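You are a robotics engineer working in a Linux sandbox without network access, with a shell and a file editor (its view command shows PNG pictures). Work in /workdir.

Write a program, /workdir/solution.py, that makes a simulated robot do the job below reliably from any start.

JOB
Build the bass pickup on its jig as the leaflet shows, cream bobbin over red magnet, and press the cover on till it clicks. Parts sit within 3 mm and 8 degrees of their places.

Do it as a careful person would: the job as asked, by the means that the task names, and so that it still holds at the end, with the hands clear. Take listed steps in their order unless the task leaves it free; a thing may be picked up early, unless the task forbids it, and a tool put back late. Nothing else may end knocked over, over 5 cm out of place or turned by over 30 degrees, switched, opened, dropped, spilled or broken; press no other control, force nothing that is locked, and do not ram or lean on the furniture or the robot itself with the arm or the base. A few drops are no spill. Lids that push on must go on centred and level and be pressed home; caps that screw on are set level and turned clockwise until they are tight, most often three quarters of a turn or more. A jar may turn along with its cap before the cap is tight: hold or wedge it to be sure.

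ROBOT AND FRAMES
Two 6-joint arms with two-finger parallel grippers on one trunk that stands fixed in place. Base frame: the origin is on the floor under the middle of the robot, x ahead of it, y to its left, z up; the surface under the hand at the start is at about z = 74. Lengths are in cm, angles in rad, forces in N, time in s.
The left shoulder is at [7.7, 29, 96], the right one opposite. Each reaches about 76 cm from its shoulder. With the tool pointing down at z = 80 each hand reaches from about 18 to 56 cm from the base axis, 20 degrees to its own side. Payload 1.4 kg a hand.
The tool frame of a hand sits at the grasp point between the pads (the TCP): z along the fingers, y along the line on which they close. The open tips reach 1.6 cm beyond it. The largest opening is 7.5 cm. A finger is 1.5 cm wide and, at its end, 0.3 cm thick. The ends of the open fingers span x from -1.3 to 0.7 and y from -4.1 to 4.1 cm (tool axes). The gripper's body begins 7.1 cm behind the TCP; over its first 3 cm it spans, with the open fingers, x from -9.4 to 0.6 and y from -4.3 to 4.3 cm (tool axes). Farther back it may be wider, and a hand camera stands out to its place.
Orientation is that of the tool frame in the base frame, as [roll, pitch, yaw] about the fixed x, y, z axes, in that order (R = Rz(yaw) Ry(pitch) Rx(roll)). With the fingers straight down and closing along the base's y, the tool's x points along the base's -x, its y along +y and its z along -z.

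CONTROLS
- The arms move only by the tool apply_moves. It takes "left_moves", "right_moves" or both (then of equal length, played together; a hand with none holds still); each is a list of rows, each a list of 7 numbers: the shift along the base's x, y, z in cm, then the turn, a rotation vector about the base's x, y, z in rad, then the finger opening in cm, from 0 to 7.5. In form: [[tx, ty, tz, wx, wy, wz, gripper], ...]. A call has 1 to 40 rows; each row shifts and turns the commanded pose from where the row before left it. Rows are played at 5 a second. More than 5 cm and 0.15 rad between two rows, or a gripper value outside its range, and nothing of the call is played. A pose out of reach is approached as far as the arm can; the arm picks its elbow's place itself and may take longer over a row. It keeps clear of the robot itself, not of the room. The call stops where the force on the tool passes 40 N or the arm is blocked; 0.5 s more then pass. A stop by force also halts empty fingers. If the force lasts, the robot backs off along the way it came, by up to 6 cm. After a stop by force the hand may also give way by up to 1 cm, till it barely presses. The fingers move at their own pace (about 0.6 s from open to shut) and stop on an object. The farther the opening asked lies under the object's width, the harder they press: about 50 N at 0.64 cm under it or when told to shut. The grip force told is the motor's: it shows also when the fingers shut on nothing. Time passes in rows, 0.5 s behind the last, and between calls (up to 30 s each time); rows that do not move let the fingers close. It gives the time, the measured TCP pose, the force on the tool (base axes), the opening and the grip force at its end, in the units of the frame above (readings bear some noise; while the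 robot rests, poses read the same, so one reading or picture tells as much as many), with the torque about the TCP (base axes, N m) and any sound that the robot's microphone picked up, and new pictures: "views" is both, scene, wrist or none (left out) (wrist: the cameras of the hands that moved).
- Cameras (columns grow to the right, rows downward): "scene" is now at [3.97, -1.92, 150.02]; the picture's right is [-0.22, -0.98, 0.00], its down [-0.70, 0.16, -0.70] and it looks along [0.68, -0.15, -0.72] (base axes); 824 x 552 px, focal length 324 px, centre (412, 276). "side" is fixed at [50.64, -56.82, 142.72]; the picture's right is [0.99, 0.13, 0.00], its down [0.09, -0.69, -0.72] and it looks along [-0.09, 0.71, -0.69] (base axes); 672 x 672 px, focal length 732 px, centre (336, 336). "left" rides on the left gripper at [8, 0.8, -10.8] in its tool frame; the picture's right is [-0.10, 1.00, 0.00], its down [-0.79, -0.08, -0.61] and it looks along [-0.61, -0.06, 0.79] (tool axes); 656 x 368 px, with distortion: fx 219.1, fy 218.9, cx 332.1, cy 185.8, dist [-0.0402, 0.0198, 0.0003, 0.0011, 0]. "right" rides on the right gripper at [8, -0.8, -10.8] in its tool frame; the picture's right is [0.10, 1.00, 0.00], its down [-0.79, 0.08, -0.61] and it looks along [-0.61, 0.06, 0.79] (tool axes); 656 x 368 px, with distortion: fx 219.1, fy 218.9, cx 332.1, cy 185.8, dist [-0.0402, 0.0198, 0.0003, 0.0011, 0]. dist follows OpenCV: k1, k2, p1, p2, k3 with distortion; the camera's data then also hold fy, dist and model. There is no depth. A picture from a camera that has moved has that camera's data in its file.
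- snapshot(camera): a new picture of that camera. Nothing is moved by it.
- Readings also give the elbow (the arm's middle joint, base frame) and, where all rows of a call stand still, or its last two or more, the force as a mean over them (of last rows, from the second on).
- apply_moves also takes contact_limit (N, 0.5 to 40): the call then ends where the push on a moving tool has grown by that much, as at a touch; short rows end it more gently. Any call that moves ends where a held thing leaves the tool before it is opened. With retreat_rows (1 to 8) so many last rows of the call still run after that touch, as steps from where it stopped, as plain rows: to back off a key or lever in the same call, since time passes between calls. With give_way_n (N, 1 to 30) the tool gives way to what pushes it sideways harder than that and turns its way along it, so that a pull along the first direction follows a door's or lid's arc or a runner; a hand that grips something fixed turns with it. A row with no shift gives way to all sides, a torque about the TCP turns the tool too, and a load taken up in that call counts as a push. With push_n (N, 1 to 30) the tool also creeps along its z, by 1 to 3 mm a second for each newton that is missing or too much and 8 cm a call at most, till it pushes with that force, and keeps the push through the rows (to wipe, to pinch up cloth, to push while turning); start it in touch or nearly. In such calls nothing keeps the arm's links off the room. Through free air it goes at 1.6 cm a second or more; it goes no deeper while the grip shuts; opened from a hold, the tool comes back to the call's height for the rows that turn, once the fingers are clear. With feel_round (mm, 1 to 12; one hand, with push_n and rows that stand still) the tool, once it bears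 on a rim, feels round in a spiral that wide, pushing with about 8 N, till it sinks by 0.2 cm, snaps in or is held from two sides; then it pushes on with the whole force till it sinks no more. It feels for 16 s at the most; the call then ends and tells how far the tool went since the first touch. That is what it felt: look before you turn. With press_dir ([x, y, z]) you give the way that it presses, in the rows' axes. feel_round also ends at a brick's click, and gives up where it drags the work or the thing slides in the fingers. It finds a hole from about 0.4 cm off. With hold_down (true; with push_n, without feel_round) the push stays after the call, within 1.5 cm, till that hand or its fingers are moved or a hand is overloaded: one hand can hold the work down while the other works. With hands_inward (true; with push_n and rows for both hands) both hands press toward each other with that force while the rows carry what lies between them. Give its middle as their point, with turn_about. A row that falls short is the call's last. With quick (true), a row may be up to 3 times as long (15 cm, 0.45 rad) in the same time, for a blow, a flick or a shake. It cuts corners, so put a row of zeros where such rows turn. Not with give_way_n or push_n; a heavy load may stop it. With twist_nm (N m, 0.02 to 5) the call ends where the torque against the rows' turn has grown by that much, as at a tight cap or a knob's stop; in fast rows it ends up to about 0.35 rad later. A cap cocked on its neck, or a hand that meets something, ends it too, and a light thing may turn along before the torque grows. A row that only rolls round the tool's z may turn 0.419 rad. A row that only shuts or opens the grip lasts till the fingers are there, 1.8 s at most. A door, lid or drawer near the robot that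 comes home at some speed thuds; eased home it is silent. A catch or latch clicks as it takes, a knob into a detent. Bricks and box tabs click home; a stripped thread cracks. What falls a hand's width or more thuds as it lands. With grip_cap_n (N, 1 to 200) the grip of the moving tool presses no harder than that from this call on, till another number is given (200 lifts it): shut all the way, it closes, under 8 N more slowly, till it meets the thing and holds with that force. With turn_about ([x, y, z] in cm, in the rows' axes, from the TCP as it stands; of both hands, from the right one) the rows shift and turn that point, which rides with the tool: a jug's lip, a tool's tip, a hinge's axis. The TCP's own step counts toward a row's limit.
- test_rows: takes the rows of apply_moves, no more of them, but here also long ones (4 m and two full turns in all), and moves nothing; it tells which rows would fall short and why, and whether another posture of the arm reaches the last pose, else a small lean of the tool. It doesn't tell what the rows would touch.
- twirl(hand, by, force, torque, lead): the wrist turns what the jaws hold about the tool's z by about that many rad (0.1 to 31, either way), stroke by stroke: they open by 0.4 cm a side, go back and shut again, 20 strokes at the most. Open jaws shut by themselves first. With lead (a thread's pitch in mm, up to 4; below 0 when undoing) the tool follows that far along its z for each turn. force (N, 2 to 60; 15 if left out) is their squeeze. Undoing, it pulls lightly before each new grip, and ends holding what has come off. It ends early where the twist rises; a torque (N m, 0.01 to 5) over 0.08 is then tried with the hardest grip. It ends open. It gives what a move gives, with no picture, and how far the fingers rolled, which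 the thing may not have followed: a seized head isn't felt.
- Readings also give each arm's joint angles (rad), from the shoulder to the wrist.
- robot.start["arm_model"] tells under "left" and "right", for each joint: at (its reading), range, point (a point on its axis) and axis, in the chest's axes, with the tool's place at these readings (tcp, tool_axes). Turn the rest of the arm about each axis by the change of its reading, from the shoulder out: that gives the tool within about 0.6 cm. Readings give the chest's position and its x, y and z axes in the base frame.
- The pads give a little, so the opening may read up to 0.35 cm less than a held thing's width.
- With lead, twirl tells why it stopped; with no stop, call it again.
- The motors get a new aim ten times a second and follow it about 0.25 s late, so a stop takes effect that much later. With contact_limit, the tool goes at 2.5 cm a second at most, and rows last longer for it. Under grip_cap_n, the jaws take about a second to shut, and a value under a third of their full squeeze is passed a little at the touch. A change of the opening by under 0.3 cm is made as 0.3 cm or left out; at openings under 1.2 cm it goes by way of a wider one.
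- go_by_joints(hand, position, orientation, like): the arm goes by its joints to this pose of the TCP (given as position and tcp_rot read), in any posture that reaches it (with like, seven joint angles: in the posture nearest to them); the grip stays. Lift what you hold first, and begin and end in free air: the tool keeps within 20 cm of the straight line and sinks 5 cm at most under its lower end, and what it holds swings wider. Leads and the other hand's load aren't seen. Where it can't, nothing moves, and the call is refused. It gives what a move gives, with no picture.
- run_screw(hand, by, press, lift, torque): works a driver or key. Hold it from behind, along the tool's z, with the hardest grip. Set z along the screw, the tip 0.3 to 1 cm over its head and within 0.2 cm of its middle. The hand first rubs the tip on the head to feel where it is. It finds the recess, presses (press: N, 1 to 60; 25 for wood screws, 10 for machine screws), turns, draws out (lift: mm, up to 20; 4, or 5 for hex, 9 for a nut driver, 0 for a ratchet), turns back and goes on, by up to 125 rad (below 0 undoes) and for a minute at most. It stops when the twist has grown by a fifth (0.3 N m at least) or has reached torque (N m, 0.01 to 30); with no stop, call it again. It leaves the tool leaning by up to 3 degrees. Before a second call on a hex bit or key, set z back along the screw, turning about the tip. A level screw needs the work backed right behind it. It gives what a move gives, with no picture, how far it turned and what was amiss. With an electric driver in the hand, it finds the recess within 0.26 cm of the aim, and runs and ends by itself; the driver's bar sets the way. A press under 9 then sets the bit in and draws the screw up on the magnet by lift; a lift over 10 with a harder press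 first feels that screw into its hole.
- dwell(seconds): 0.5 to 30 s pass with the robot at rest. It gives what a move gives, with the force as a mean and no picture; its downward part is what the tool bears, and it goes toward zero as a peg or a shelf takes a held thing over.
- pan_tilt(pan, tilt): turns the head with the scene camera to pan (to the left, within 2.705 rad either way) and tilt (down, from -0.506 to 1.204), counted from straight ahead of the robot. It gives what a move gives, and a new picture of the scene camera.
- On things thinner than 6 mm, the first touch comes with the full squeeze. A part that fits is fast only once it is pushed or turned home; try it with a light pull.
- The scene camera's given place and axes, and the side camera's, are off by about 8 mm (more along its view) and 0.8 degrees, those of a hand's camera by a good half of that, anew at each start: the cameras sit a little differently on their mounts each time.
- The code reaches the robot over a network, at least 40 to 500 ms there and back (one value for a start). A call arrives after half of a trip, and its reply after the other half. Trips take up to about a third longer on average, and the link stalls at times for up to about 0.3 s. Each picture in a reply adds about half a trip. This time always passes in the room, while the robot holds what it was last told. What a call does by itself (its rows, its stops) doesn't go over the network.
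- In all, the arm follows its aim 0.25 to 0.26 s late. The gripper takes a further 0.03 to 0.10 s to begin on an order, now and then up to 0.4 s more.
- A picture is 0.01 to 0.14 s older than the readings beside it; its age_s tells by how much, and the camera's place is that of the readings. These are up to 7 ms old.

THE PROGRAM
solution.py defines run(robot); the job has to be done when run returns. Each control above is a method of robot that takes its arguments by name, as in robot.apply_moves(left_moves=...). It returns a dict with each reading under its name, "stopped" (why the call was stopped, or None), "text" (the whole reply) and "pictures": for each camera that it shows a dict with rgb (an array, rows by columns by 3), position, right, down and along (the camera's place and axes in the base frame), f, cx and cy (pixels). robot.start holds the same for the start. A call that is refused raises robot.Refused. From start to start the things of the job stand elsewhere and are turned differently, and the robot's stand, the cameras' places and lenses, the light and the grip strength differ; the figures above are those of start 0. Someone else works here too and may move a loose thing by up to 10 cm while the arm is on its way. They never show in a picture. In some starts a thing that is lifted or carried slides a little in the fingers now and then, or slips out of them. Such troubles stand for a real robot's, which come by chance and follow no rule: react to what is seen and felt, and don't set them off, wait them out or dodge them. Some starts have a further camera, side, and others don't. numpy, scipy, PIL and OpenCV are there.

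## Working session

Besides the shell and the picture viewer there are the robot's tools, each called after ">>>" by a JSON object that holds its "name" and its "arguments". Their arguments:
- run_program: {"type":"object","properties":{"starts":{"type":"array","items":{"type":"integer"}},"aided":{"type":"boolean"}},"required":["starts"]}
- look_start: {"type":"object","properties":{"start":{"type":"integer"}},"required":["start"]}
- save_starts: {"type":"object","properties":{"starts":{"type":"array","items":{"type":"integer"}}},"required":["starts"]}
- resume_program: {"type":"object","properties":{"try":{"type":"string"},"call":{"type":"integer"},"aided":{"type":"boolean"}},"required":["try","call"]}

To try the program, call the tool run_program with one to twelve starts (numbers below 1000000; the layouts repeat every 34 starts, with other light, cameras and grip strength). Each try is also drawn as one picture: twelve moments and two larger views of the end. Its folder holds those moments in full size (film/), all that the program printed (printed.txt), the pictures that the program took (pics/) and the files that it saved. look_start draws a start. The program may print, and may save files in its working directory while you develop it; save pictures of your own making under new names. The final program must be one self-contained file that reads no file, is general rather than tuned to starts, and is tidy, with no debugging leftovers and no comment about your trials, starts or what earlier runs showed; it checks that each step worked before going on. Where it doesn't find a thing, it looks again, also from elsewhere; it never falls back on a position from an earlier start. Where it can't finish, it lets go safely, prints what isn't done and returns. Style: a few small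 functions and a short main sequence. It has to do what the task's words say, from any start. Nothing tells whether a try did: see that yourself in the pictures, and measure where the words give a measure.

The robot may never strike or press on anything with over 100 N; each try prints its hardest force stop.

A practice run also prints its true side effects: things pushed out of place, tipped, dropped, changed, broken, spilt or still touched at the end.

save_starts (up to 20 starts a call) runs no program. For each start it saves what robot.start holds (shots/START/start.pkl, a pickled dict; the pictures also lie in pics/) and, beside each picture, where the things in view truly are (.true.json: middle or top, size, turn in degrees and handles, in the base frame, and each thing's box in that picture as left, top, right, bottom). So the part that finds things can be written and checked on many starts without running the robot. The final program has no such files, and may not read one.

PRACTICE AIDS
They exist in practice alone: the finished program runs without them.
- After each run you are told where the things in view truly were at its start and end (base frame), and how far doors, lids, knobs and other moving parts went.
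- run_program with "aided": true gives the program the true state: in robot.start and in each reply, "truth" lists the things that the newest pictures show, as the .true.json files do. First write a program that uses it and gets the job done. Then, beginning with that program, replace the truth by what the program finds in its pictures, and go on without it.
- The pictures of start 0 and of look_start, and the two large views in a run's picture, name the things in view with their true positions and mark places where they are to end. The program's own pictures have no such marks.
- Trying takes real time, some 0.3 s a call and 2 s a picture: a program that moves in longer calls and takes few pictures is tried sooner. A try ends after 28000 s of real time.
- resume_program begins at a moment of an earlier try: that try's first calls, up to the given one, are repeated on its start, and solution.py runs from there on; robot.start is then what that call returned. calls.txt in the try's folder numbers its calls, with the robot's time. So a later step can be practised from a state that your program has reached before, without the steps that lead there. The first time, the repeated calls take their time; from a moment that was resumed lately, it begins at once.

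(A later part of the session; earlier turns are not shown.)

>>> {"name": "run_program", "arguments": {"starts": [400,401,402,403,404,405,406,407,408,409,410,411]}}

```text
start 400: the program ran to its end; ended at 1313 s after 479 calls; force stops 0; side effects: none; picture: runs/049_start400/film.png
truly, at the start (base frame, cm): brass base plate middle [44.0, 14.2, 76.0], turned -90.0 degrees; red bar magnet middle [49.4, 14.2, 74.6], turned -90.0 degrees; cream bobbin middle [43.4, 2.5, 74.6], turned -82.0 degrees; blue bar magnet middle [55.7, 14.3, 75.2], turned -78.0 degrees; black bobbin middle [37.6, -12.1, 74.6], turned -109.0 degrees; pole piece middle [48.6, -14.1, 75.5], turned -90.0 degrees; pole piece middle [48.6, -17.9, 75.5], turned -90.0 degrees; pole piece middle [52.2, -14.1, 75.5], turned -90.0 degrees; pole piece middle [52.2, -17.9, 75.5], turned -90.0 degrees; pole piece middle [55.8, -14.1, 75.5], turned -90.0 degrees; pole piece middle [55.8, -17.9, 75.5], turned -90.0 degrees; pole piece middle [59.4, -14.1, 75.5], turned -90.0 degrees; pole piece middle [59.4, -17.9, 75.5], turned -90.0 degrees; bass pickup cover middle [61.5, 13.6, 75.0], turned -86.0 degrees; thumb nut middle [42.1, 27.9, 89.7], turned -90.0 degrees; rectifier valve middle [42.1, 32.0, 82.6], turned -90.0 degrees
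truly, at the end (base frame, cm): brass base plate middle [53.5, -1.0, 76.8], turned -90.0 degrees; red bar magnet middle [52.4, -1.1, 76.5], turned -90.0 degrees; cream bobbin middle [52.4, -1.0, 77.4], turned -90.0 degrees; blue bar magnet middle [54.6, -1.1, 76.5], turned 91.0 degrees; black bobbin middle [54.6, -1.0, 77.4], turned -90.0 degrees; pole piece middle [54.6, 0.0, 77.7], turned -91.0 degrees; pole piece middle [54.6, 1.9, 77.7], turned -90.0 degrees; pole piece middle [54.5, -3.9, 77.7], turned -91.0 degrees; pole piece middle [54.5, -2.0, 77.7], turned -91.0 degrees; pole piece middle [52.4, 0.0, 77.7], turned -91.0 degrees; pole piece middle [52.4, 1.9, 77.7], turned -89.0 degrees; pole piece middle [52.4, -3.9, 77.7], turned -90.0 degrees; pole piece middle [52.4, -2.0, 77.7], turned -90.0 degrees; bass pickup cover middle [53.5, -1.0, 77.3], turned -90.0 degrees; thumb nut middle [42.1, 27.9, 89.7], turned -90.0 degrees; valve cage middle [42.1, 38.0, 86.0], turned -90.0 degrees
truly, parts that move: amplifier tone knob turns from -135 (shut) to 135 (open) degrees: -135 at the start, -135 to -135 on the way, -135 at the end
The pickup is built and its cover has clicked.

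start 401: the program ran to its end; ended at 1224 s after 484 calls; force stops 0; side effects: none; picture: runs/049_start401/film.png
truly, at the start (base frame, cm): brass base plate middle [44.0, 14.2, 76.0], turned -90.0 degrees; red bar magnet middle [49.6, 18.5, 74.3], turned -91.0 degrees; cream bobbin middle [38.1, 1.7, 74.6], turned -107.0 degrees; blue bar magnet middle [55.1, 14.2, 75.2], turned -90.0 degrees; black bobbin middle [45.0, -2.9, 74.6], turned -101.0 degrees; pole piece middle [48.6, -14.1, 75.5], turned -90.0 degrees; pole piece middle [48.6, -17.9, 75.5], turned -90.0 degrees; pole piece middle [52.2, -14.1, 75.5], turned -90.0 degrees; pole piece middle [52.2, -17.9, 75.5], turned -90.0 degrees; pole piece middle [55.8, -14.1, 75.5], turned -104.0 degrees; pole piece middle [55.8, -17.9, 75.5], turned -90.0 degrees; pole piece middle [59.4, -14.1, 75.5], turned -90.0 degrees; pole piece middle [59.4, -17.9, 75.5], turned -90.0 degrees; bass pickup cover middle [64.1, 9.6, 75.0], turned -91.0 degrees; thumb nut middle [42.1, 27.9, 89.7], turned -90.0 degrees; flannel middle [35.5, -53.4, 76.0], its own corners [[31.9, -41.4, 74.2], [35.3, -52.5, 74.1], [46.6, -61.9, 75.8], [30.9, -51.9, 74.2]], 24% lying open
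truly, at the end (base frame, cm): brass base plate middle [53.5, -1.0, 76.8], turned -90.0 degrees; red bar magnet middle [52.4, -1.1, 76.5], turned 90.0 degrees; cream bobbin middle [52.4, -1.0, 77.4], turned -90.0 degrees; blue bar magnet middle [54.6, -1.0, 76.5], turned -90.0 degrees; black bobbin middle [54.5, -1.0, 77.4], turned -90.0 degrees; pole piece middle [54.6, 0.0, 77.7], turned -90.0 degrees; pole piece middle [54.5, 1.9, 77.7], turned -89.0 degrees; pole piece middle [54.6, -3.9, 77.7], turned -89.0 degrees; pole piece middle [54.6, -2.0, 77.7], turned -90.0 degrees; pole piece middle [52.3, 0.0, 77.7], turned -101.0 degrees; pole piece middle [52.4, 1.9, 77.7], turned -90.0 degrees; pole piece middle [52.4, -3.9, 77.7], turned -89.0 degrees; pole piece middle [52.4, -2.0, 77.7], turned -165.0 degrees; bass pickup cover middle [53.5, -1.0, 77.3], turned -90.0 degrees; thumb nut middle [42.1, 27.9, 89.7], turned -90.0 degrees; valve cage middle [42.1, 38.0, 86.0], turned -90.0 degrees
truly, parts that move: amplifier tone knob turns from -135 (shut) to 135 (open) degrees: -135 at the start, -135 to -135 on the way, -135 at the end
pole: stopped in row 6 (right hand): the held thing left the tool; the commanded pose is now the measured one; trying again
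The pickup is built and its cover has clicked.

start 402: the program ran to its end; ended at 1104 s after 440 calls; force stops 0; side effects: none; picture: runs/049_start402/film.png
truly, at the start (base frame, cm): brass base plate middle [44.0, 14.2, 76.0], turned -90.0 degrees; red bar magnet middle [49.1, 13.9, 74.6], turned -87.0 degrees; cream bobbin middle [38.3, 1.6, 74.6], turned -102.0 degrees; blue bar magnet middle [56.1, 18.3, 74.6], turned -63.0 degrees; black bobbin middle [42.4, -10.0, 74.6], turned -96.0 degrees; pole piece middle [48.6, -14.1, 75.5], turned -90.0 degrees; pole piece middle [48.6, -17.9, 75.5], turned -90.0 degrees; pole piece middle [52.2, -14.1, 75.5], turned -90.0 degrees; pole piece middle [52.2, -17.9, 75.5], turned -90.0 degrees; pole piece middle [55.8, -14.1, 75.5], turned -90.0 degrees; pole piece middle [55.8, -17.9, 75.5], turned -90.0 degrees; pole piece middle [59.4, -14.1, 75.5], turned -90.0 degrees; pole piece middle [59.4, -17.9, 75.5], turned -90.0 degrees; bass pickup cover middle [62.0, 13.8, 75.0], turned -90.0 degrees; thumb nut middle [42.1, 48.1, 89.7], turned -90.0 degrees; valve cage middle [42.1, 38.0, 86.0], turned -90.0 degrees
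truly, at the end (base frame, cm): brass base plate middle [53.5, -1.0, 76.8], turned -90.0 degrees; red bar magnet middle [52.4, -1.1, 76.5], turned -90.0 degrees; cream bobbin middle [52.4, -1.0, 77.4], turned -90.0 degrees; blue bar magnet middle [54.6, -0.9, 76.5], turned 90.0 degrees; black bobbin middle [54.5, -1.0, 77.4], turned -90.0 degrees; pole piece middle [54.5, -0.1, 77.7], turned -91.0 degrees; pole piece middle [54.5, 1.9, 77.7], turned -90.0 degrees; pole piece middle [54.5, -4.0, 77.7], turned -90.0 degrees; pole piece middle [54.6, -2.0, 77.7], turned -91.0 degrees; pole piece middle [52.4, -0.1, 77.7], turned -90.0 degrees; pole piece middle [52.4, 1.9, 77.7], turned -90.0 degrees; pole piece middle [52.4, -4.0, 77.7], turned -91.0 degrees; pole piece middle [52.4, -2.0, 77.7], turned -91.0 degrees; bass pickup cover middle [53.5, -1.0, 77.3], turned -90.0 degrees; thumb nut middle [42.1, 27.9, 89.7], turned -90.0 degrees; valve cage middle [42.1, 38.0, 86.0], turned -90.0 degrees
truly, parts that move: amplifier tone knob turns from -135 (shut) to 135 (open) degrees: -135 at the start, -135 to -135 on the way, -135 at the end
plate: stopped in row 10 (right hand): the held thing left the tool; the commanded pose is now the measured one; trying again
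The pickup is built and its cover has clicked.

start 403: the program ran to its end; ended at 1023 s after 399 calls; force stops 0; side effects: none; picture: runs/049_start403/film.png
truly, at the start (base frame, cm): brass base plate middle [44.0, 14.2, 76.0], turned -90.0 degrees; red bar magnet middle [49.1, 15.7, 74.3], turned -84.0 degrees; cream bobbin middle [38.2, -2.4, 74.6], turned -100.0 degrees; blue bar magnet middle [57.6, 14.1, 74.3], turned -88.0 degrees; black bobbin middle [39.3, -13.4, 74.6], turned -82.0 degrees; pole piece middle [48.6, -14.1, 75.5], turned -90.0 degrees; pole piece middle [48.6, -17.9, 75.5], turned -90.0 degrees; pole piece middle [52.2, -14.1, 75.5], turned -90.0 degrees; pole piece middle [52.2, -17.9, 75.5], turned -90.0 degrees; pole piece middle [55.8, -14.1, 75.5], turned -90.0 degrees; pole piece middle [55.8, -17.9, 75.5], turned -90.0 degrees; pole piece middle [59.4, -14.1, 75.5], turned -90.0 degrees; pole piece middle [59.4, -17.9, 75.5], turned -90.0 degrees; bass pickup cover middle [61.8, 12.0, 75.0], turned -103.0 degrees; thumb nut middle [42.1, 27.9, 89.7], turned -90.0 degrees; flannel middle [35.5, -53.4, 76.0], its own corners [[31.9, -41.4, 74.2], [35.3, -52.5, 74.1], [46.6, -61.9, 75.8], [30.9, -51.9, 74.2]], 24% lying open
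truly, at the end (base frame, cm): brass base plate middle [53.5, -1.0, 76.8], turned -90.0 degrees; red bar magnet middle [52.4, -1.1, 76.5], turned -90.0 degrees; cream bobbin middle [52.3, -1.0, 77.4], turned -90.0 degrees; blue bar magnet middle [54.6, -1.1, 76.5], turned -90.0 degrees; black bobbin middle [54.5, -1.0, 77.4], turned -90.0 degrees; pole piece middle [54.5, 0.0, 77.7], turned -90.0 degrees; pole piece middle [54.5, 1.9, 77.7], turned -90.0 degrees; pole piece middle [54.5, -3.9, 77.7], turned -90.0 degrees; pole piece middle [54.5, -2.0, 77.7], turned -91.0 degrees; pole piece middle [52.3, 0.0, 77.7], turned -90.0 degrees; pole piece middle [52.3, 1.9, 77.7], turned -90.0 degrees; pole piece middle [52.3, -3.9, 77.7], turned -90.0 degrees; pole piece middle [52.3, -2.0, 77.7], turned -90.0 degrees; bass pickup cover middle [53.5, -1.0, 77.3], turned -90.0 degrees; thumb nut middle [42.1, 27.9, 89.7], turned -90.0 degrees; valve cage middle [42.1, 38.0, 86.0], turned -90.0 degrees
truly, parts that move: amplifier tone knob turns from -135 (shut) to 135 (open) degrees: -135 at the start, -135 to -135 on the way, -135 at the end
The pickup is built and its cover has clicked.

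start 404: the program ran to its end; ended at 1182 s after 459 calls; force stops 0; side effects: none; picture: runs/049_start404/film.png
truly, at the start (base frame, cm): brass base plate middle [44.0, 14.2, 76.0], turned -90.0 degrees; red bar magnet middle [44.3, 3.4, 74.3], turned -82.0 degrees; cream bobbin middle [38.0, 0.7, 74.6], turned -81.0 degrees; blue bar magnet middle [49.0, 18.6, 74.3], turned -91.0 degrees; black bobbin middle [37.5, -9.7, 74.6], turned -53.0 degrees; pole piece middle [48.6, -14.1, 75.5], turned -86.0 degrees; pole piece middle [48.6, -17.9, 75.5], turned -90.0 degrees; pole piece middle [52.2, -14.1, 75.5], turned -90.0 degrees; pole piece middle [52.2, -17.9, 75.5], turned -90.0 degrees; pole piece middle [55.8, -14.1, 75.5], turned -90.0 degrees; pole piece middle [55.8, -17.9, 75.5], turned -90.0 degrees; pole piece middle [59.4, -14.1, 75.5], turned -90.0 degrees; pole piece middle [59.4, -17.9, 75.5], turned -90.0 degrees; bass pickup cover middle [66.9, 15.9, 75.0], turned -59.0 degrees; thumb nut middle [42.1, 48.1, 89.7], turned -90.0 degrees; valve cage middle [42.1, 38.0, 86.0], turned -90.0 degrees
truly, at the end (base frame, cm): brass base plate middle [53.5, -1.0, 76.8], turned -90.0 degrees; red bar magnet middle [52.4, -1.1, 76.5], turned -90.0 degrees; cream bobbin middle [52.4, -1.0, 77.4], turned -90.0 degrees; blue bar magnet middle [54.6, -1.1, 76.5], turned 90.0 degrees; black bobbin middle [54.6, -1.0, 77.4], turned 90.0 degrees; pole piece middle [54.6, -0.1, 77.7], turned -85.0 degrees; pole piece middle [54.6, 1.9, 77.7], turned -92.0 degrees; pole piece middle [54.5, -4.0, 77.7], turned -91.0 degrees; pole piece middle [54.6, -2.0, 77.7], turned -92.0 degrees; pole piece middle [52.4, -0.1, 77.7],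 turned -90.0 degrees; pole piece middle [52.4, 1.9, 77.7], turned -89.0 degrees; pole piece middle [52.4, -4.0, 77.7], turned -90.0 degrees; pole piece middle [52.4, -2.0, 77.7], turned -90.0 degrees; bass pickup cover middle [53.5, -1.0, 77.3], turned -90.0 degrees; thumb nut middle [42.1, 27.9, 89.7], turned -90.0 degrees; valve cage middle [42.1, 38.0, 86.0], turned -90.0 degrees
truly, parts that move: amplifier tone knob turns from -135 (shut) to 135 (open) degrees: -135 at the start, -135 to -135 on the way, -135 at the end
pole: the hand does not get where it should; trying again
The pickup is built and its cover has clicked.

start 405: the program ran to its end; ended at 1052 s after 416 calls; force stops 0; side effects: none; picture: runs/049_start405/film.png
truly, at the start (base frame, cm): brass base plate middle [44.0, 14.2, 76.0], turned -90.0 degrees; red bar magnet middle [49.3, 16.3, 74.3], turned -98.0 degrees; cream bobbin middle [42.1, -0.8, 74.6], turned -122.0 degrees; blue bar magnet middle [56.8, 16.3, 74.3], turned -93.0 degrees; black bobbin middle [43.1, -16.7, 74.6], turned -95.0 degrees; pole piece middle [48.6, -14.1, 75.5], turned -90.0 degrees; pole piece middle [48.6, -17.9, 75.5], turned -90.0 degrees; pole piece middle [52.2, -14.1, 75.5], turned -90.0 degrees; pole piece middle [52.2, -17.9, 75.5], turned -90.0 degrees; pole piece middle [55.8, -14.1, 75.5], turned -90.0 degrees; pole piece middle [55.8, -17.9, 75.5], turned -90.0 degrees; pole piece middle [59.4, -14.1, 75.5], turned -90.0 degrees; pole piece middle [59.4, -17.9, 75.5], turned -90.0 degrees; bass pickup cover middle [67.5, 14.1, 75.0], turned -101.0 degrees; thumb nut middle [42.1, 27.9, 89.7], turned -90.0 degrees; flannel middle [35.5, -53.4, 76.0], its own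 corners [[31.9, -41.4, 74.2], [35.3, -52.5, 74.1], [46.6, -61.9, 75.8], [30.9, -51.9, 74.2]], 24% lying open
truly, at the end (base frame, cm): brass base plate middle [53.5, -1.0, 76.8], turned -90.0 degrees; red bar magnet middle [52.4, -1.2, 76.5], turned 90.0 degrees; cream bobbin middle [52.4, -1.1, 77.4], turned -90.0 degrees; blue bar magnet middle [54.6, -1.0, 76.5], turned -90.0 degrees; black bobbin middle [54.6, -1.0, 77.4], turned -90.0 degrees; pole piece middle [54.6, -0.1, 77.7], turned -86.0 degrees; pole piece middle [54.6, 1.9, 77.7], turned -86.0 degrees; pole piece middle [54.6, -4.0, 77.7], turned -86.0 degrees; pole piece middle [54.6, -2.0, 77.7], turned -86.0 degrees; pole piece middle [52.4, -0.1, 77.7], turned -86.0 degrees; pole piece middle [52.4, 1.8, 77.7], turned -87.0 degrees; pole piece middle [52.4, -4.0, 77.7], turned -87.0 degrees; pole piece middle [52.4, -2.1, 77.7], turned -86.0 degrees; bass pickup cover middle [53.5, -1.0, 77.3], turned -90.0 degrees; thumb nut middle [42.1, 27.9, 89.7], turned -90.0 degrees; valve cage middle [42.1, 38.0, 86.0], turned -90.0 degrees
truly, parts that move: amplifier tone knob turns from -135 (shut) to 135 (open) degrees: -135 at the start, -135 to -135 on the way, -135 at the end
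The pickup is built and its cover has clicked.

start 406: the program ran to its end; ended at 1306 s after 463 calls; force stops 0; side effects: none; picture: runs/049_start406/film.png
truly, at the start (base frame, cm): brass base plate middle [44.0, 14.2, 76.0], turned -90.0 degrees; red bar magnet middle [50.0, 14.9, 75.0], turned -103.0 degrees; cream bobbin middle [37.9, -1.2, 74.6], turned -74.0 degrees; blue bar magnet middle [55.1, 14.2, 75.2], turned -90.0 degrees; black bobbin middle [45.0, -10.0, 74.6], turned -94.0 degrees; pole piece middle [48.6, -14.1, 75.5], turned -90.0 degrees; pole piece middle [48.6, -17.9, 75.5], turned -90.0 degrees; pole piece middle [52.2, -14.1, 75.5], turned -90.0 degrees; pole piece middle [52.2, -17.9, 75.5], turned -90.0 degrees; pole piece middle [55.8, -14.1, 75.5], turned -90.0 degrees; pole piece middle [55.8, -17.9, 75.5], turned -90.0 degrees; pole piece middle [59.4, -14.1, 75.5], turned -90.0 degrees; pole piece middle [59.4, -17.9, 75.5], turned -90.0 degrees; bass pickup cover middle [62.2, 18.2, 75.0], turned -102.0 degrees; thumb nut middle [42.1, 27.9, 89.7], turned -90.0 degrees; rectifier valve middle [42.1, 32.0, 82.6], turned -90.0 degrees
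truly, at the end (base frame, cm): brass base plate middle [53.5, -1.0, 76.8], turned -90.0 degrees; red bar magnet middle [52.4, -1.0, 76.5], turned -90.0 degrees; cream bobbin middle [52.4, -1.0, 77.4], turned -90.0 degrees; blue bar magnet middle [54.6, -1.1, 76.5], turned -90.0 degrees; black bobbin middle [54.6, -1.0, 77.4], turned -90.0 degrees; pole piece middle [54.6, 0.0, 77.7], turned -90.0 degrees; pole piece middle [54.6, 1.9, 77.7], turned -92.0 degrees; pole piece middle [54.6, -3.9, 77.7], turned -92.0 degrees; pole piece middle [54.6, -2.0, 77.7], turned -91.0 degrees; pole piece middle [52.4, 0.0, 77.7], turned -91.0 degrees; pole piece middle [52.4, 2.0, 77.7], turned -92.0 degrees; pole piece middle [52.4, -3.9, 77.7], turned -91.0 degrees; pole piece middle [52.4, -1.9, 77.7], turned -90.0 degrees; bass pickup cover middle [53.5, -1.0, 77.3], turned -90.0 degrees; thumb nut middle [42.1, 27.9, 89.7], turned -90.0 degrees; valve cage middle [42.1, 38.0, 86.0], turned -90.0 degrees
truly, parts that move: amplifier tone knob turns from -135 (shut) to 135 (open) degrees: -135 at the start, -135 to -135 on the way, -135 at the end
The pickup is built and its cover has clicked.

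start 407: the program ran to its end; ended at 1124 s after 409 calls; force stops 0; side effects: none; picture: runs/049_start407/film.png
truly, at the start (base frame, cm): brass base plate middle [44.0, 14.2, 76.0], turned -90.0 degrees; red bar magnet middle [50.8, 14.6, 75.2], turned -91.0 degrees; cream bobbin middle [43.5, 0.4, 74.6], turned -113.0 degrees; blue bar magnet middle [56.6, 17.9, 74.3], turned -85.0 degrees; black bobbin middle [40.8, -14.0, 74.6], turned -54.0 degrees; pole piece middle [48.6, -14.1, 75.5], turned -90.0 degrees; pole piece middle [48.6, -17.9, 75.5], turned -90.0 degrees; pole piece middle [52.2, -14.1, 75.5], turned -90.0 degrees; pole piece middle [52.2, -17.9, 75.5], turned -90.0 degrees; pole piece middle [55.8, -14.1, 75.5], turned -90.0 degrees; pole piece middle [55.8, -17.9, 75.5], turned -90.0 degrees; pole piece middle [59.4, -14.1, 75.5], turned -90.0 degrees; pole piece middle [59.4, -17.9, 75.5], turned -90.0 degrees; bass pickup cover middle [62.7, 9.0, 75.0], turned -89.0 degrees; thumb nut middle [42.1, 27.9, 89.7], turned -90.0 degrees; rectifier valve middle [42.1, 32.0, 82.6], turned -90.0 degrees
truly, at the end (base frame, cm): brass base plate middle [53.5, -1.0, 76.8], turned -90.0 degrees; red bar magnet middle [52.4, -1.2, 76.5], turned 90.0 degrees; cream bobbin middle [52.4, -1.0, 77.4], turned -90.0 degrees; blue bar magnet middle [54.6, -1.0, 76.5], turned -90.0 degrees; black bobbin middle [54.6, -1.0, 77.4], turned 90.0 degrees; pole piece middle [54.6, -0.1, 77.7], turned -90.0 degrees; pole piece middle [54.6, 1.9, 77.7], turned -91.0 degrees; pole piece middle [54.6, -4.0, 77.7], turned -93.0 degrees; pole piece middle [54.6, -2.0, 77.7], turned -91.0 degrees; pole piece middle [52.4, -0.1,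 77.7], turned -90.0 degrees; pole piece middle [52.4, 1.9, 77.7], turned -91.0 degrees; pole piece middle [52.4, -4.0, 77.7], turned -90.0 degrees; pole piece middle [52.4, -2.0, 77.7], turned -89.0 degrees; bass pickup cover middle [53.5, -1.0, 77.3], turned -90.0 degrees; thumb nut middle [42.1, 27.9, 89.7], turned -90.0 degrees; valve cage middle [42.1, 38.0, 86.0], turned -90.0 degrees
truly, parts that move: amplifier tone knob turns from -135 (shut) to 135 (open) degrees: -135 at the start, -135 to -135 on the way, -135 at the end
The pickup is built and its cover has clicked.

start 408: the program ran to its end; ended at 1218 s after 437 calls; force stops 0; side effects: none; picture: runs/049_start408/film.png
truly, at the start (base frame, cm): brass base plate middle [44.0, 14.2, 76.0], turned -90.0 degrees; red bar magnet middle [49.1, 15.8, 74.3], turned -86.0 degrees; cream bobbin middle [41.9, 0.9, 74.6], turned -107.0 degrees; blue bar magnet middle [56.3, 18.0, 74.5], turned -84.0 degrees; black bobbin middle [39.3, -10.3, 74.6], turned -103.0 degrees; pole piece middle [48.6, -14.1, 75.5], turned -90.0 degrees; pole piece middle [48.6, -17.9, 75.5], turned -90.0 degrees; pole piece middle [52.2, -14.1, 75.5], turned -90.0 degrees; pole piece middle [52.2, -17.9, 75.5], turned -90.0 degrees; pole piece middle [55.8, -14.1, 75.5], turned -90.0 degrees; pole piece middle [55.8, -17.9, 75.5], turned -90.0 degrees; pole piece middle [59.4, -14.1, 75.5], turned -90.0 degrees; pole piece middle [59.4, -17.9, 75.5], turned -90.0 degrees; bass pickup cover middle [63.1, 11.3, 75.0], turned -88.0 degrees; thumb nut middle [42.1, 48.1, 89.7], turned -90.0 degrees; valve cage middle [42.1, 38.0, 86.0], turned -90.0 degrees
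truly, at the end (base frame, cm): brass base plate middle [53.5, -1.0, 76.8], turned -90.0 degrees; red bar magnet middle [52.4, -1.1, 76.5], turned 90.0 degrees; cream bobbin middle [52.4, -1.0, 77.4], turned -90.0 degrees; blue bar magnet middle [54.6, -0.9, 76.5], turned -90.0 degrees; black bobbin middle [54.6, -1.0, 77.4], turned -90.0 degrees; pole piece middle [54.6, 0.0, 77.7], turned -90.0 degrees; pole piece middle [54.6, 1.9, 77.7], turned -90.0 degrees; pole piece middle [54.6, -3.9, 77.7], turned -91.0 degrees; pole piece middle [54.6, -2.0, 77.7], turned -90.0 degrees; pole piece middle [52.4, 0.0, 77.7], turned -90.0 degrees; pole piece middle [52.4, 1.9, 77.7], turned -91.0 degrees; pole piece middle [52.4, -3.9, 77.7], turned -90.0 degrees; pole piece middle [52.4, -2.0, 77.7], turned -91.0 degrees; bass pickup cover middle [53.5, -1.0, 77.3], turned -90.0 degrees; thumb nut middle [42.1, 27.9, 89.7], turned -90.0 degrees; valve cage middle [42.1, 38.0, 86.0], turned -90.0 degrees
truly, parts that move: amplifier tone knob turns from -135 (shut) to 135 (open) degrees: -135 at the start, -135 to -135 on the way, -135 at the end
blue magnet: it is not in the hand; trying again
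The pickup is built and its cover has clicked.

start 409: the program ran to its end; ended at 1160 s after 411 calls; force stops 0; side effects: none; picture: runs/049_start409/film.png
truly, at the start (base frame, cm): brass base plate middle [44.0, 14.2, 76.0], turned -90.0 degrees; red bar magnet middle [48.9, 18.1, 74.3], turned -83.0 degrees; cream bobbin middle [40.3, -1.1, 74.6], turned -67.0 degrees; blue bar magnet middle [55.0, 13.8, 75.2], turned -92.0 degrees; black bobbin middle [34.2, -2.1, 74.6], turned -94.0 degrees; pole piece middle [48.6, -14.1, 75.5], turned -90.0 degrees; pole piece middle [48.6, -17.9, 75.5], turned -90.0 degrees; pole piece middle [52.2, -14.1, 75.5], turned -90.0 degrees; pole piece middle [52.2, -17.9, 75.5], turned -90.0 degrees; pole piece middle [55.8, -14.1, 75.5], turned -90.0 degrees; pole piece middle [55.8, -17.9, 75.5], turned -90.0 degrees; pole piece middle [59.4, -14.1, 75.5], turned -90.0 degrees; pole piece middle [59.4, -17.9, 75.5], turned -90.0 degrees; bass pickup cover middle [60.4, 12.8, 75.0], turned -88.0 degrees; thumb nut middle [42.1, 27.9, 89.7], turned -90.0 degrees; rectifier valve middle [42.1, 32.0, 82.6], turned -90.0 degrees
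truly, at the end (base frame, cm): brass base plate middle [53.5, -1.0, 76.8], turned -90.0 degrees; red bar magnet middle [52.4, -0.9, 76.5], turned 90.0 degrees; cream bobbin middle [52.4, -1.0, 77.4], turned -90.0 degrees; blue bar magnet middle [54.6, -0.9, 76.5], turned -90.0 degrees; black bobbin middle [54.6, -1.0, 77.4], turned -90.0 degrees; pole piece middle [54.6, 0.0, 77.7], turned -90.0 degrees; pole piece middle [54.6, 1.9, 77.7], turned -90.0 degrees; pole piece middle [54.6, -3.9, 77.7], turned -94.0 degrees; pole piece middle [54.6, -2.0, 77.7], turned -90.0 degrees; pole piece middle [52.4, 0.0, 77.7], turned -91.0 degrees; pole piece middle [52.4, 1.9, 77.7], turned -89.0 degrees; pole piece middle [52.3, -3.9, 77.7], turned -91.0 degrees; pole piece middle [52.3, -2.0, 77.7], turned -93.0 degrees; bass pickup cover middle [53.5, -1.0, 77.3], turned -90.0 degrees; thumb nut middle [42.1, 27.9, 89.7], turned -90.0 degrees; valve cage middle [42.1, 38.0, 86.0], turned -90.0 degrees
truly, parts that move: amplifier tone knob turns from -135 (shut) to 135 (open) degrees: -135 at the start, -135 to -135 on the way, -135 at the end
The pickup is built and its cover has clicked.

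start 410: the program ran to its end; ended at 1024 s after 410 calls; force stops 0; side effects: none; picture: runs/049_start410/film.png
truly, at the start (base frame, cm): brass base plate middle [44.0, 14.2, 76.0], turned -90.0 degrees; red bar magnet middle [49.2, 16.3, 74.3], turned -95.0 degrees; cream bobbin middle [38.5, -0.5, 74.6], turned -112.0 degrees; blue bar magnet middle [55.3, 13.8, 75.2], turned -92.0 degrees; black bobbin middle [44.7, -8.0, 74.6], turned -81.0 degrees; pole piece middle [48.6, -14.1, 75.5], turned -90.0 degrees; pole piece middle [48.6, -17.9, 75.5], turned -90.0 degrees; pole piece middle [52.2, -14.1, 75.5], turned -90.0 degrees; pole piece middle [52.2, -17.9, 75.5], turned -90.0 degrees; pole piece middle [55.8, -14.1, 75.5], turned -90.0 degrees; pole piece middle [55.8, -17.9, 75.5], turned -90.0 degrees; pole piece middle [59.4, -14.1, 75.5], turned -90.0 degrees; pole piece middle [59.4, -17.9, 75.5], turned -90.0 degrees; bass pickup cover middle [60.7, 15.8, 75.0], turned -97.0 degrees; thumb nut middle [42.1, 48.1, 89.7], turned -90.0 degrees; valve cage middle [42.1, 38.0, 86.0], turned -90.0 degrees
truly, at the end (base frame, cm): brass base plate middle [53.5, -1.0, 76.8], turned -90.0 degrees; red bar magnet middle [52.4, -1.1, 76.5], turned 90.0 degrees; cream bobbin middle [52.4, -1.0, 77.4], turned -90.0 degrees; blue bar magnet middle [54.6, -1.1, 76.5], turned -89.0 degrees; black bobbin middle [54.6, -1.0, 77.4], turned -90.0 degrees; pole piece middle [54.6, -0.1, 77.7], turned -91.0 degrees; pole piece middle [54.6, 1.9, 77.7], turned -90.0 degrees; pole piece middle [54.6, -4.0, 77.7], turned -90.0 degrees; pole piece middle [54.6, -2.0, 77.7], turned -93.0 degrees; pole piece middle [52.4, -0.1, 77.7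], turned -90.0 degrees; pole piece middle [52.4, 1.9, 77.7], turned -90.0 degrees; pole piece middle [52.4, -4.0, 77.7], turned -90.0 degrees; pole piece middle [52.4, -2.0, 77.7], turned -90.0 degrees; bass pickup cover middle [53.5, -1.0, 77.3], turned -90.0 degrees; thumb nut middle [42.1, 27.9, 89.7], turned -90.0 degrees; valve cage middle [42.1, 38.0, 86.0], turned -90.0 degrees
truly, parts that move: amplifier tone knob turns from -135 (shut) to 135 (open) degrees: -135 at the start, -135 to -135 on the way, -135 at the end
The pickup is built and its cover has clicked.

start 411: the program ran to its end; ended at 999 s after 402 calls; force stops 0; side effects: none; picture: runs/049_start411/film.png
truly, at the start (base frame, cm): brass base plate middle [44.0, 14.2, 76.0], turned -90.0 degrees; red bar magnet middle [50.4, 14.6, 75.2], turned -86.0 degrees; cream bobbin middle [41.0, 0.3, 74.6], turned -102.0 degrees; blue bar magnet middle [56.4, 13.8, 74.6], turned -90.0 degrees; black bobbin middle [38.6, -11.0, 74.6], turned -70.0 degrees; pole piece middle [48.6, -14.1, 75.5], turned -90.0 degrees; pole piece middle [48.6, -17.9, 75.5], turned -90.0 degrees; pole piece middle [52.2, -14.1, 75.5], turned -90.0 degrees; pole piece middle [52.2, -17.9, 75.5], turned -90.0 degrees; pole piece middle [55.8, -14.1, 75.5], turned -81.0 degrees; pole piece middle [55.8, -17.9, 75.5], turned -90.0 degrees; pole piece middle [59.4, -14.1, 75.5], turned -90.0 degrees; pole piece middle [59.4, -17.9, 75.5], turned -90.0 degrees; bass pickup cover middle [61.6, 15.2, 75.0], turned -83.0 degrees; thumb nut middle [42.1, 27.9, 89.7], turned -90.0 degrees; rectifier valve middle [42.1, 32.0, 82.6], turned -90.0 degrees
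truly, at the end (base frame, cm): brass base plate middle [53.5, -1.0, 76.8], turned -90.0 degrees; red bar magnet middle [52.3, -1.0, 76.5], turned -90.0 degrees; cream bobbin middle [52.3, -1.0, 77.4], turned -90.0 degrees; blue bar magnet middle [54.6, -1.1, 76.5], turned -90.0 degrees; black bobbin middle [54.5, -1.0, 77.4], turned -90.0 degrees; pole piece middle [54.6, -0.1, 77.7], turned -90.0 degrees; pole piece middle [54.6, 1.9, 77.7], turned -90.0 degrees; pole piece middle [54.6, -4.0, 77.7], turned -90.0 degrees; pole piece middle [54.6, -2.0, 77.7], turned -90.0 degrees; pole piece middle [52.3, -0.1, 77.7], turned -81.0 degrees; pole piece middle [52.4, 1.9, 77.7], turned -90.0 degrees; pole piece middle [52.3, -4.0, 77.7], turned -91.0 degrees; pole piece middle [52.3, -2.0, 77.7], turned -91.0 degrees; bass pickup cover middle [53.5, -1.0, 77.3], turned -90.0 degrees; thumb nut middle [42.1, 27.9, 89.7], turned -90.0 degrees; valve cage middle [42.1, 38.0, 86.0], turned -90.0 degrees
truly, parts that move: amplifier tone knob turns from -135 (shut) to 135 (open) degrees: -135 at the start, -135 to -135 on the way, -135 at the end
The pickup is built and its cover has clicked.
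```

View /workdir/runs/049_start402/film.png

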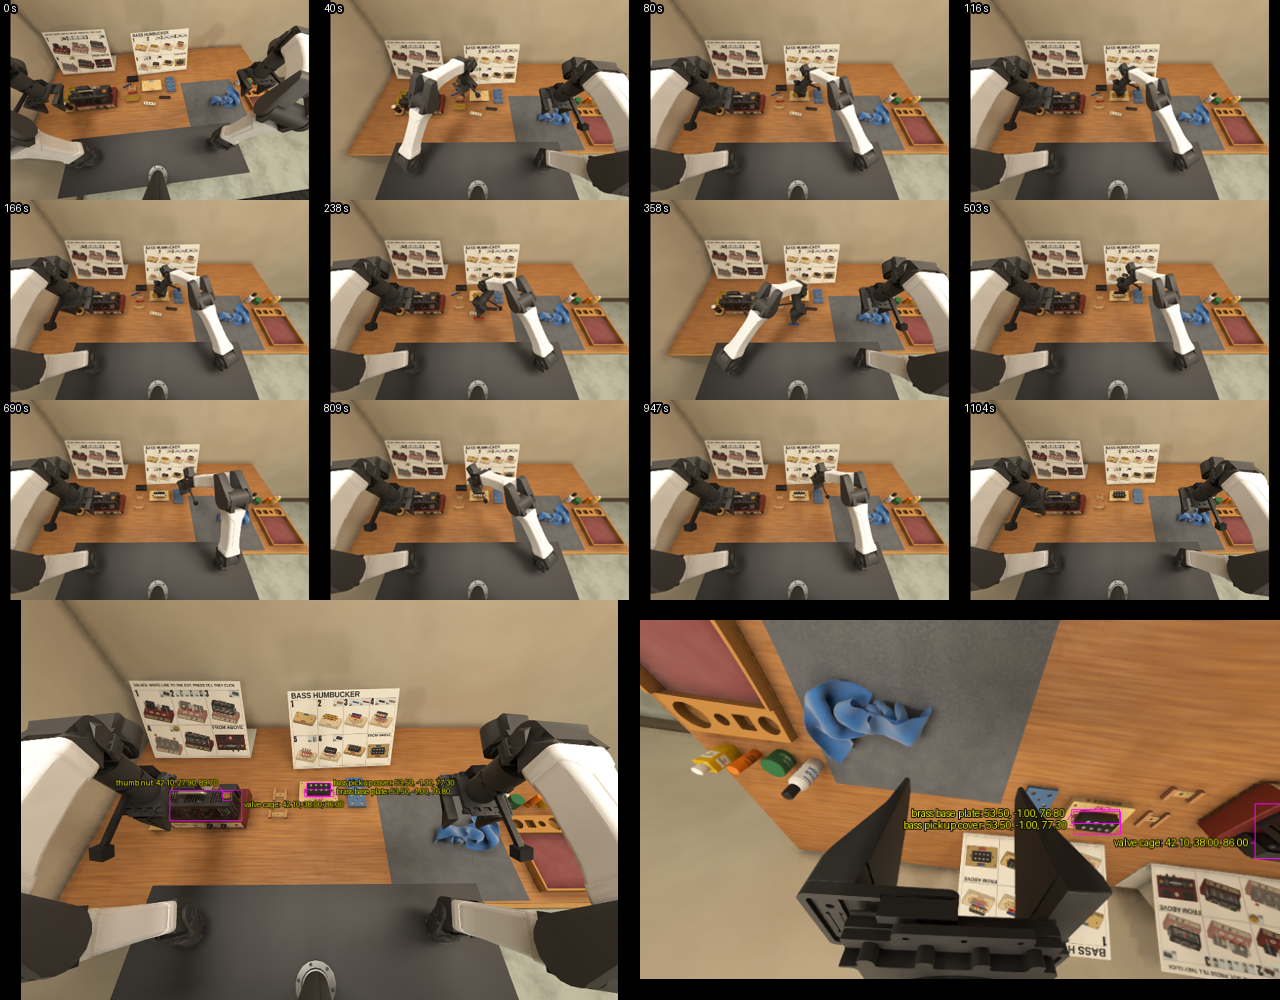

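```bash
cd /workdir && sed -n 900,1200p solution.py
```

```text
        options = [(T, doubt(0.4, 0.4, 0.3, 7, 7, 4), 0.05 * (5 < tilt(T) < 45)) for T in lies]
        options.append((lies[0], doubt(0.4, 0.4, 0.06, 0.2, 0.2, 4), -0.1))
        options = [option for option in options if self.is_free(part, option[0])]
        if part.taken and norm(lies[-1][:2, 3] - seat[:2, 3]) < 1.5:
            options.append((seat, doubt(0.1, 0.1, 0.03, 0.1, 0.1, 0.7), -0.04 if part.kind == "magnet" else -0.1))
        return options

    def spot(self, part, reach=11):
        """Measure a part that may have been moved. False if it isn't about where it is taken to be."""
        hand = min(self.hands, key=lambda h: self.viewpoint(h, part)[0] + 2 * (h.pose[2, 3] > 98))
        cost, above = self.viewpoint(hand, part)
        if cost == np.inf:
            return False
        sights = self.near_sights(hand, part) + [self.look_from(hand, above, part)]
        guess, camera = self.search(hand, part, reach), (hand.pose @ hand.eye)[:3, 3]
        doubtful = guess is None or part.name == "cream"  # shade may hide a colour, and the leaflet is cream too
        options = self.guesses(part, camera) if doubtful else []
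        if guess is not None:
            part.pose = guess
            options += self.guesses(part, camera)
        cost, beside = self.viewpoint(hand, part, 10)
        if part.kind == "magnet" and len(sights) == 1 and cost < np.inf:
            sights.append(self.look_from(hand, beside, part))
            self.look(hand, self.rest, doubt(0.4, 0.4, 0, 0, 0, 3))
        if not options or not measure(part, sights, *options) or doubtful and part.match < 0.5:
            return False
        roll = upright(part, part.pose)[0]
        if 0.5 < tilt(part.pose @ roll) < 4:
            flat = level(*part.pose[:3, 3], heading(part.pose)) @ inv(roll)
            measure(part, sights, (flat, doubt(0.2, 0.2, 0.2, 0.2, 0.2, 2), 0))
        above_table = apply(part.pose, part.hull)[:, 2].min() > TABLE - 0.8
        return above_table and (part is not self.cover or is_dark(hand, part))

    def survey(self, pole):
        """Sights of the jig and all round it."""
        hand = self.hands[1]
        sights = self.near_sights(hand, pole)
        self.surveyed = [self.look_from(hand, pose(self.jig.pose[:3, 3] + place) @ attitude(yaw, lean), pole)
                         for *place, yaw, lean in SURVEY]
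        return self.surveyed + sights

    def surface(self):
        """A grid of the places about the jig at which a pole may come to lie."""
        grid = level_grid(np.r_[0.7 * self.jig.pose[:2, 3] + 0.3 * self.tray.pose[:2, 3], TABLE + 0.5], 22)
        for thing in self.things:
            if thing.fixed and thing.kind != "pole":
                over = (abs(apply(inv(thing.pose), grid)[..., :2]) < thing.size[:2] / 2).all(-1)
                grid[over, 2] = thing.pose[2, 3] + thing.size[2] / 2 + 0.5
        return grid

    def changes(self, grid, old, new):
        """How much the bench has changed at each point of the grid, but for the cover's place."""
        rim = block(*self.cover.size[:2] + 0.5, -1, 1)
        masked = [(view, frame, hulls + [0.8 * apply(frame @ self.cover.pose, rim)]) for view, frame, hulls in old]
        return differences(grid, masked, new)

    def spot_pole(self, pole, sights):
        """Measure a pole: in a free hole or socket, or wherever the bench has changed since it stood in the tray."""
        (socket, old), grid, seat = pole.before, self.surface(), pole.seats()[0]
        change = self.changes(grid, old, sights)

        def away(T):
            return norm(grid[..., :2] - T[:2, 3], axis=-1)

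        def odds(T):
            changed = change.flat[away(T).argmin()]
            return 2 * (0.12 - changed if T is socket else changed)

        nests = [p.seats()[0] for p in self.poles if not p.fixed] + [p.before[0] for p in self.poles if p.before]
        nests += [raised(seat, 0.4), raised(seat, 0.8)]
        options = [(T, doubt(0.06, 0.06, 0.1, 1, 1, 0), -odds(T) - 0.05) for T in nests if odds(T) > 0.05]
        enough = 0.3 if norm(pole.pose[:3, 3] - seat[:3, 3]) < 0.9 else 0.42  # less where it was let go in its hole
        if options and measure(pole, sights, *options) and pole.match > enough:
            return True
        change[away(socket) < 1.2] *= 0.5
        options.append((raised(socket, 0.55), doubt(0.3, 0.3, 0.15, 5, 5, 0), 0))  # on its socket's rim it shows little
        stand = spin(2, heading(seat))
        lies = [(raised(stand, 0.4), doubt(0.3, 0.3, 0.03, 0.1, 0.1, 0), 0),
                (stand, doubt(0.3, 0.3, 0.2, 12, 12, 0), 0.08)]
        lies += [(spin(2, yaw) @ spin(1, 90), doubt(0.25, 0.25, 0.08, 3, 3, 8), 0) for yaw in range(0, 180, 20)]
        lies += [(spin(2, yaw) @ spin(1, 45), doubt(0.25, 0.25, 0.15, 9, 9, 9), 0.05) for yaw in range(0, 360, 45)]
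        for _ in range(3):
            place = pose(grid.reshape(-1, 3)[change.argmax()])
            options += [(place @ T, cov, handicap - odds(place)) for T, cov, handicap in lies]
            change[away(place) < 0.8] = 0
        return measure(pole, sights, *options)

    def seek_pole(self, pole):
        """Find a pole in a survey; if it doesn't show, add sights of the place where it was last."""
        hand, sights = self.hands[1], self.survey(pole)
        if self.spot_pole(pole, sights):
            return True
        views = [self.viewpoint(hand, pole, aside) for aside in (0, RNG.uniform(-7, 7))]
        return self.spot_pole(pole, sights + [self.look_from(hand, T, pole) for cost, T in views if cost < np.inf])

    def locate_pole(self, pole):
        """Note how the bench looks while the pole is in the tray; after that, find it. Any free hole may be its own."""
        if pole.before is None:
            pole.before = pole.pose, self.surveyed or self.survey(pole)
        elif not self.seek_pole(pole):
            raise Mishap("it is nowhere to be seen")
        for other in self.poles:
            if not other.fixed and norm(other.seats()[0][:3, 3] - pole.pose[:3, 3]) < 0.4:
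                pole.base, pole.offset, other.base, other.offset = other.base, other.offset, pole.base, pole.offset

    def locate(self, part):
        """Look for the part where it was last seen, then all over the bench, and on the jig."""
        if part.kind == "pole":
            return self.locate_pole(part)
        if self.spot(part):
            return
        for pan in (0, 0.35, -0.35):
            self.find_parts(self.overview(pan))
            if self.spot(part):
                return
        part.pose = part.seats()[0]
        if not (part.taken and self.spot(part, 2)):
            raise Mishap("it is nowhere to be seen")

    def calibrate(self, hand):
        """Find how the camera sits on the hand from the fingers, and the hand's errors from the jig."""
        self.call(hand)
        found, place = False, pose(self.jig.pose[:3, 3] + (-7, 7 * hand.sign, 12))
        for k, (yaw, lean) in enumerate([(-10, 15), (40, 10), (-70, 25)]):
            self.travel(hand, place @ attitude(yaw * hand.sign, lean), look=True)
            if k == 0:
                fingers = (hand.view, finger_edges(hand.opening), inv)
                hand.eye = fit([fingers], hand.eye, doubt(0.4, 0.4, 0.55, 0.4, 0.4, 0.4)).pose
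            found = (found or self.orient_roughly(hand)) and (self.orient(hand) or found)
        return found

    def measure_tray(self, hand):
        before = self.tray.pose
        self.tray.fixed = self.look(hand, self.tray, doubt(0.5, 0.5, 0, 0, 0, 3))
        for pole in self.poles:
            pole.pose = self.tray.pose @ inv(before) @ pole.pose
        return self.tray.fixed


# ---------------------------------------------------------------- planning

GRIP_DEPTH = dict(plate=0.55, magnet=0.42, bobbin=0.42, pole=0.55, cover=0.4)
# Heights over the seat: where a part hovers clear of all, where its landing aims, and below which it is in.
LANDING = dict(plate=(1.25, 0.65, 0.7), magnet=(1.55, 0.1, 0.22), bobbin=(1.15, 0.5, 0.63),
               pole=(1.6, 0.8, 0.7), cover=(2.6, 1.3, 1.4))
ON_TOP = dict(pole=1.22, bobbin=0.76)  # the height over its seat of a part that has missed its hole or studs
# A part that lands beside its place slides away from the shoulder under the push, so it lands this much short.
SHORT = dict(plate=0.04, magnet=0.025, bobbin=0.06, pole=0.16, cover=0.12)
DEPTHS = (0, 0, 0.1, -0.1, 0, 0.2, -0.2, 0.1, -0.1)  # landings spread along the line of sight, where it is least sure


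def is_toppled(part, T):
    return part.kind == "pole" and tilt(T) > 45


def span(part, grasp):
    """The opening at which the fingers go over the part."""
    width = np.ptp(apply(inv(grasp), part.hull)[:, 1])
    return 6.0 if part.kind == "cover" else min(width, part.size[1] + 1) + 1


def grasps(part, T, askew):
    """Poses of the tool in the frame of a part at pose T, each with its cost, the best first."""
    roll, size = upright(part, T)
    height = size[2] / 2 - GRIP_DEPTH[part.kind]
    if part.kind == "cover":  # too far off to be spanned from the side: the fingertips go into two opposite holes
        return [(abs(lean - 39) / 10, pose((0, 0, height)) @ attitude(turn + diagonal, lean) @ pose(-CORNER))
                for lean, diagonal, turn in product((38, 43, 33, 48, 28), (-20.6, 20.6), (90, -90))]
    holds = [(0, 0, 0)]  # along the part, skew and cant
    if is_toppled(part, T):  # only a hold near its end lets it be stood up
        height, holds = -0.27, [(-0.4, 0, 0)] + [(0, skew, 0) for skew in range(-42, 43, 14)]
    elif part.kind != "pole":
        holds = list(product((0, 0.6, -0.6, 1.2, -1.2, 1.8, -1.8), [0], [0]))
        if askew:
            slants = [*product([0], (0, 12, -12, 24, -24)), *product((20, -20), (12, -12))]
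            holds = [(along, *slant) for along in (0, 0.6, -0.6, 1.2, -1.2, 1.8, -1.8, 2.6, -2.6) for slant in slants]
    elif askew:
        holds = [(0, skew, 0) for skew in range(-75, 91, 15)]
    options = [(abs(lean - 32) / 12 + abs(along) + abs(skew) / (25 if part.kind == "pole" else 6) + abs(cant) / 4,
                roll @ spin(2, turn) @ pose((along, 0, height)) @ spin(0, cant) @ attitude(skew, lean) @ pose(-CORNER))
               for turn, lean, (along, skew, cant) in product((0, 180), [*range(-10, 50, 5), 42.5], holds)]
    return sorted(options, key=first)


def set_down_effort(bench, hand, part, tool, room=0.8):
    """How awkward it is to set the part down with the tool there; infinite if the fingertips would land first."""
    tips_clear = apply(tool, TIPS)[:, 2].min() > TABLE + 0.12 * (part.kind == "pole")
    return bench.effort(hand, tool, part, room) if tips_clear else np.inf


def choose(bench, part, T, goals, askew=False):
    """The cost, the hand and the grasp of the best way to carry the part from pose T to one of the goals."""
    best, touched = (np.inf, None, None), [part] + [part.base] * (part.kind != "pole")
    for (cost, grasp), hand in product(grasps(part, T, askew), bench.hands):
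        tool, cost = T @ grasp, cost + 0.3 * (hand.side == "left")
        if cost > best[0]:
            continue
        room = bench.room(np.maximum(apply(tool, finger_points(span(part, grasp))), (-99, -99, TABLE + 0.2)), *touched)
        cost += 0.7 * sum(norm(gap(tool, missed) * (1, 1, 1, 5, 5, 5)) < 1 for missed in part.missed)
        cost += 0 if room > 0.1 else 40 - 60 * room if room > -0.3 else np.inf
        if cost < best[0]:
            cost += 0.5 * bench.effort(hand, tool, part)
        if cost < best[0]:
            cost += min(extra + set_down_effort(bench, hand, part, goal @ grasp) for extra, goal in goals)
            best = min(best, (cost, hand, grasp), key=first)
    return best


def spare_places(bench, part):
    """Free places on the table where the right hand can take the part, first those where it can lean far."""
    margin = frame_points(part.size[0] + 2, part.size[1] + 4, 0.1)
    steps = sorted(product(range(11, 26, 2), range(-10, 10, 2)), key=lambda step: np.hypot(step[0] - 15, step[1] - 1))
    spots = [bench.jig.pose @ level(y, x, part.size[2] / 2 - 1, heading(part.offset)) for x, y in steps]
    tools = [[spin(2, turn) @ attitude(0, lean) @ pose(-CORNER) for turn in (0, 180)] for lean in (43, 37, 30)]
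    return (T for pair, T in product(tools, spots) if bench.room(apply(raised(T, 0.3), margin), part) > 0.25
            and min(bench.effort(bench.hands[1], T @ tool, part, 1.2) for tool in pair) < 1)


def spare_poses(part, places):
    """Ways to set the part down there, each with its cost.

    A magnet on its edge goes down aslant, to fall flat. A toppled pole is stood up, or else laid ready for that.
    """
    T, lies = part.holder.pose @ part.pose if part.holder else part.pose, [(0, np.eye(4))]
    if part.kind == "magnet" and (part.holder.opening < 0.85 if part.holder else tilt(T) > 45):
        lies = [(0, pose((0, 0, 0.4)) @ spin(0, roll)) for roll in (48, -48, 132, -132)]
    elif is_toppled(part, T):
        lies = [(0, level(0, 0, 0.07, yaw) @ spin(1, pitch) @ spin(0, flip))
                for yaw, pitch, flip in product((85, 100), (10, -10), (0, 180))]
        lies += [(6, level(0, 0, -0.42, yaw) @ spin(1, 90)) for yaw in (-30, 60)]
    return [(cost, place @ spin(2, turn) @ lie) for place, turn, (cost, lie) in product(places, (0, 180), lies)]


def plan(bench, part):
    """A hand, a grasp, and whether they bring the part to its seat or only to a spare place.

    A magnet always goes by way of a spare place, where a hand sees it and the jig together.
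    """
    seats, cost = [(0, T) for T in part.seats()], np.inf
    if tilt(part.pose) < 45 and (part.taken or part.kind != "magnet"):
        cost, hand, grasp = choose(bench, part, part.pose, seats)
    places = list(islice(spare_places(bench, part), 2)) if cost > 2.5 else []
    if places:
        askew = part.kind in ("magnet", "pole") or tilt(part.pose) > 8
        there, *way = choose(bench, part, part.pose, spare_poses(part, places), askew)
        if 1.5 + 0.3 * there + min(choose(bench, part, places[0], seats)[0], 30) < cost:
            return *way, False
    if cost == np.inf:
        raise Mishap("no grasp reaches it")
    return hand, grasp, True


# ---------------------------------------------------------------- handling

FRESH = doubt(0.08, 0.05, 0.08, 1.0, 0.6, 1.0)  # how a part may sit in the fingers: just taken, or held
SNUG = doubt(0.02, 0.02, 0.02, 0.3, 0.3, 0.3)


def is_centred(part, play):
    """A magnet that lies farther aside than that may be riding on one of the plate's ribs."""
    return part.kind != "magnet" or abs(part.misfit()[1][:, 1]).max() < play


def is_seated(part):
    """Whether the part is in its place; the cover is seated here before it is pressed."""
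    step, corners = part.misfit()
    is_down = abs(corners[:, 2].max()) < (0.5 if part.kind == "cover" else 0.2)
    return is_down and norm(step[:2]) < 0.26 and norm(step[3:]) < 0.09


def is_stuck(part):
    """Whether a part that isn't seated stands so near over its place that a light push may do."""
    return part.kind != "magnet" and tilt(part.pose) < 15 and norm(part.misfit()[0][:2]) < 0.26


def check_grip(bench, hand, part, cov=SNUG):
    """Measure how the part sits between the fingers."""
    if hand.opening < part.size[1:].min() * 0.5:
        raise Mishap("it is not in the hand")
    usual, before, sights = part.match, part.pose, [bench.sight(hand, part)]
    plain, down = part.kind != "pole", np.r_[hand.pose[2, :3], 0, 0, 0]
    slid = doubt(0.03 + 0.3 * plain, 0.04, 0.03 + 0.3 * plain, 0.7, 4, 0.7) + 0.2 ** 2 * np.outer(down, down)
    measure(part, sights, (before, cov, 0), (before, slid, 0.12))
    if plain and part.match < 0.7 * usual:
        steps = RNG.multivariate_normal(np.zeros(6), np.diag([0.6, 0, 0.6, 0, 0.2, 0]) ** 2, 14)
        measure(part, sights, (part.pose, cov, 0), *[(nudge(before, step), slid, 0.15) for step in steps])


def squared(part, T):
    """Shutting fingers bring a part at pose T midway between them, and turn it till it lies flat on their pads."""
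    axis = max(np.r_[T[:3, :3].T, -T[:3, :3].T], key=lambda v: v[1])
    turn = unit(np.cross(axis, (0, 1, 0))) * np.arccos(min(axis[1], 1)) * (part.kind != "cover")
    T = pose(CORNER, turn) @ pose(-CORNER) @ T
    return pose((0, -T[1, 3], 0)) @ T


def confirm(bench, hand, part, cov):
    """Measure the part anew. It may be hidden from this hand, all or in part, if it is found there again and again."""
    if not bench.look(hand, part, cov) and part.match > 0 and len(part.missed) < 5:
        raise Mishap("it is not where it was seen")
```

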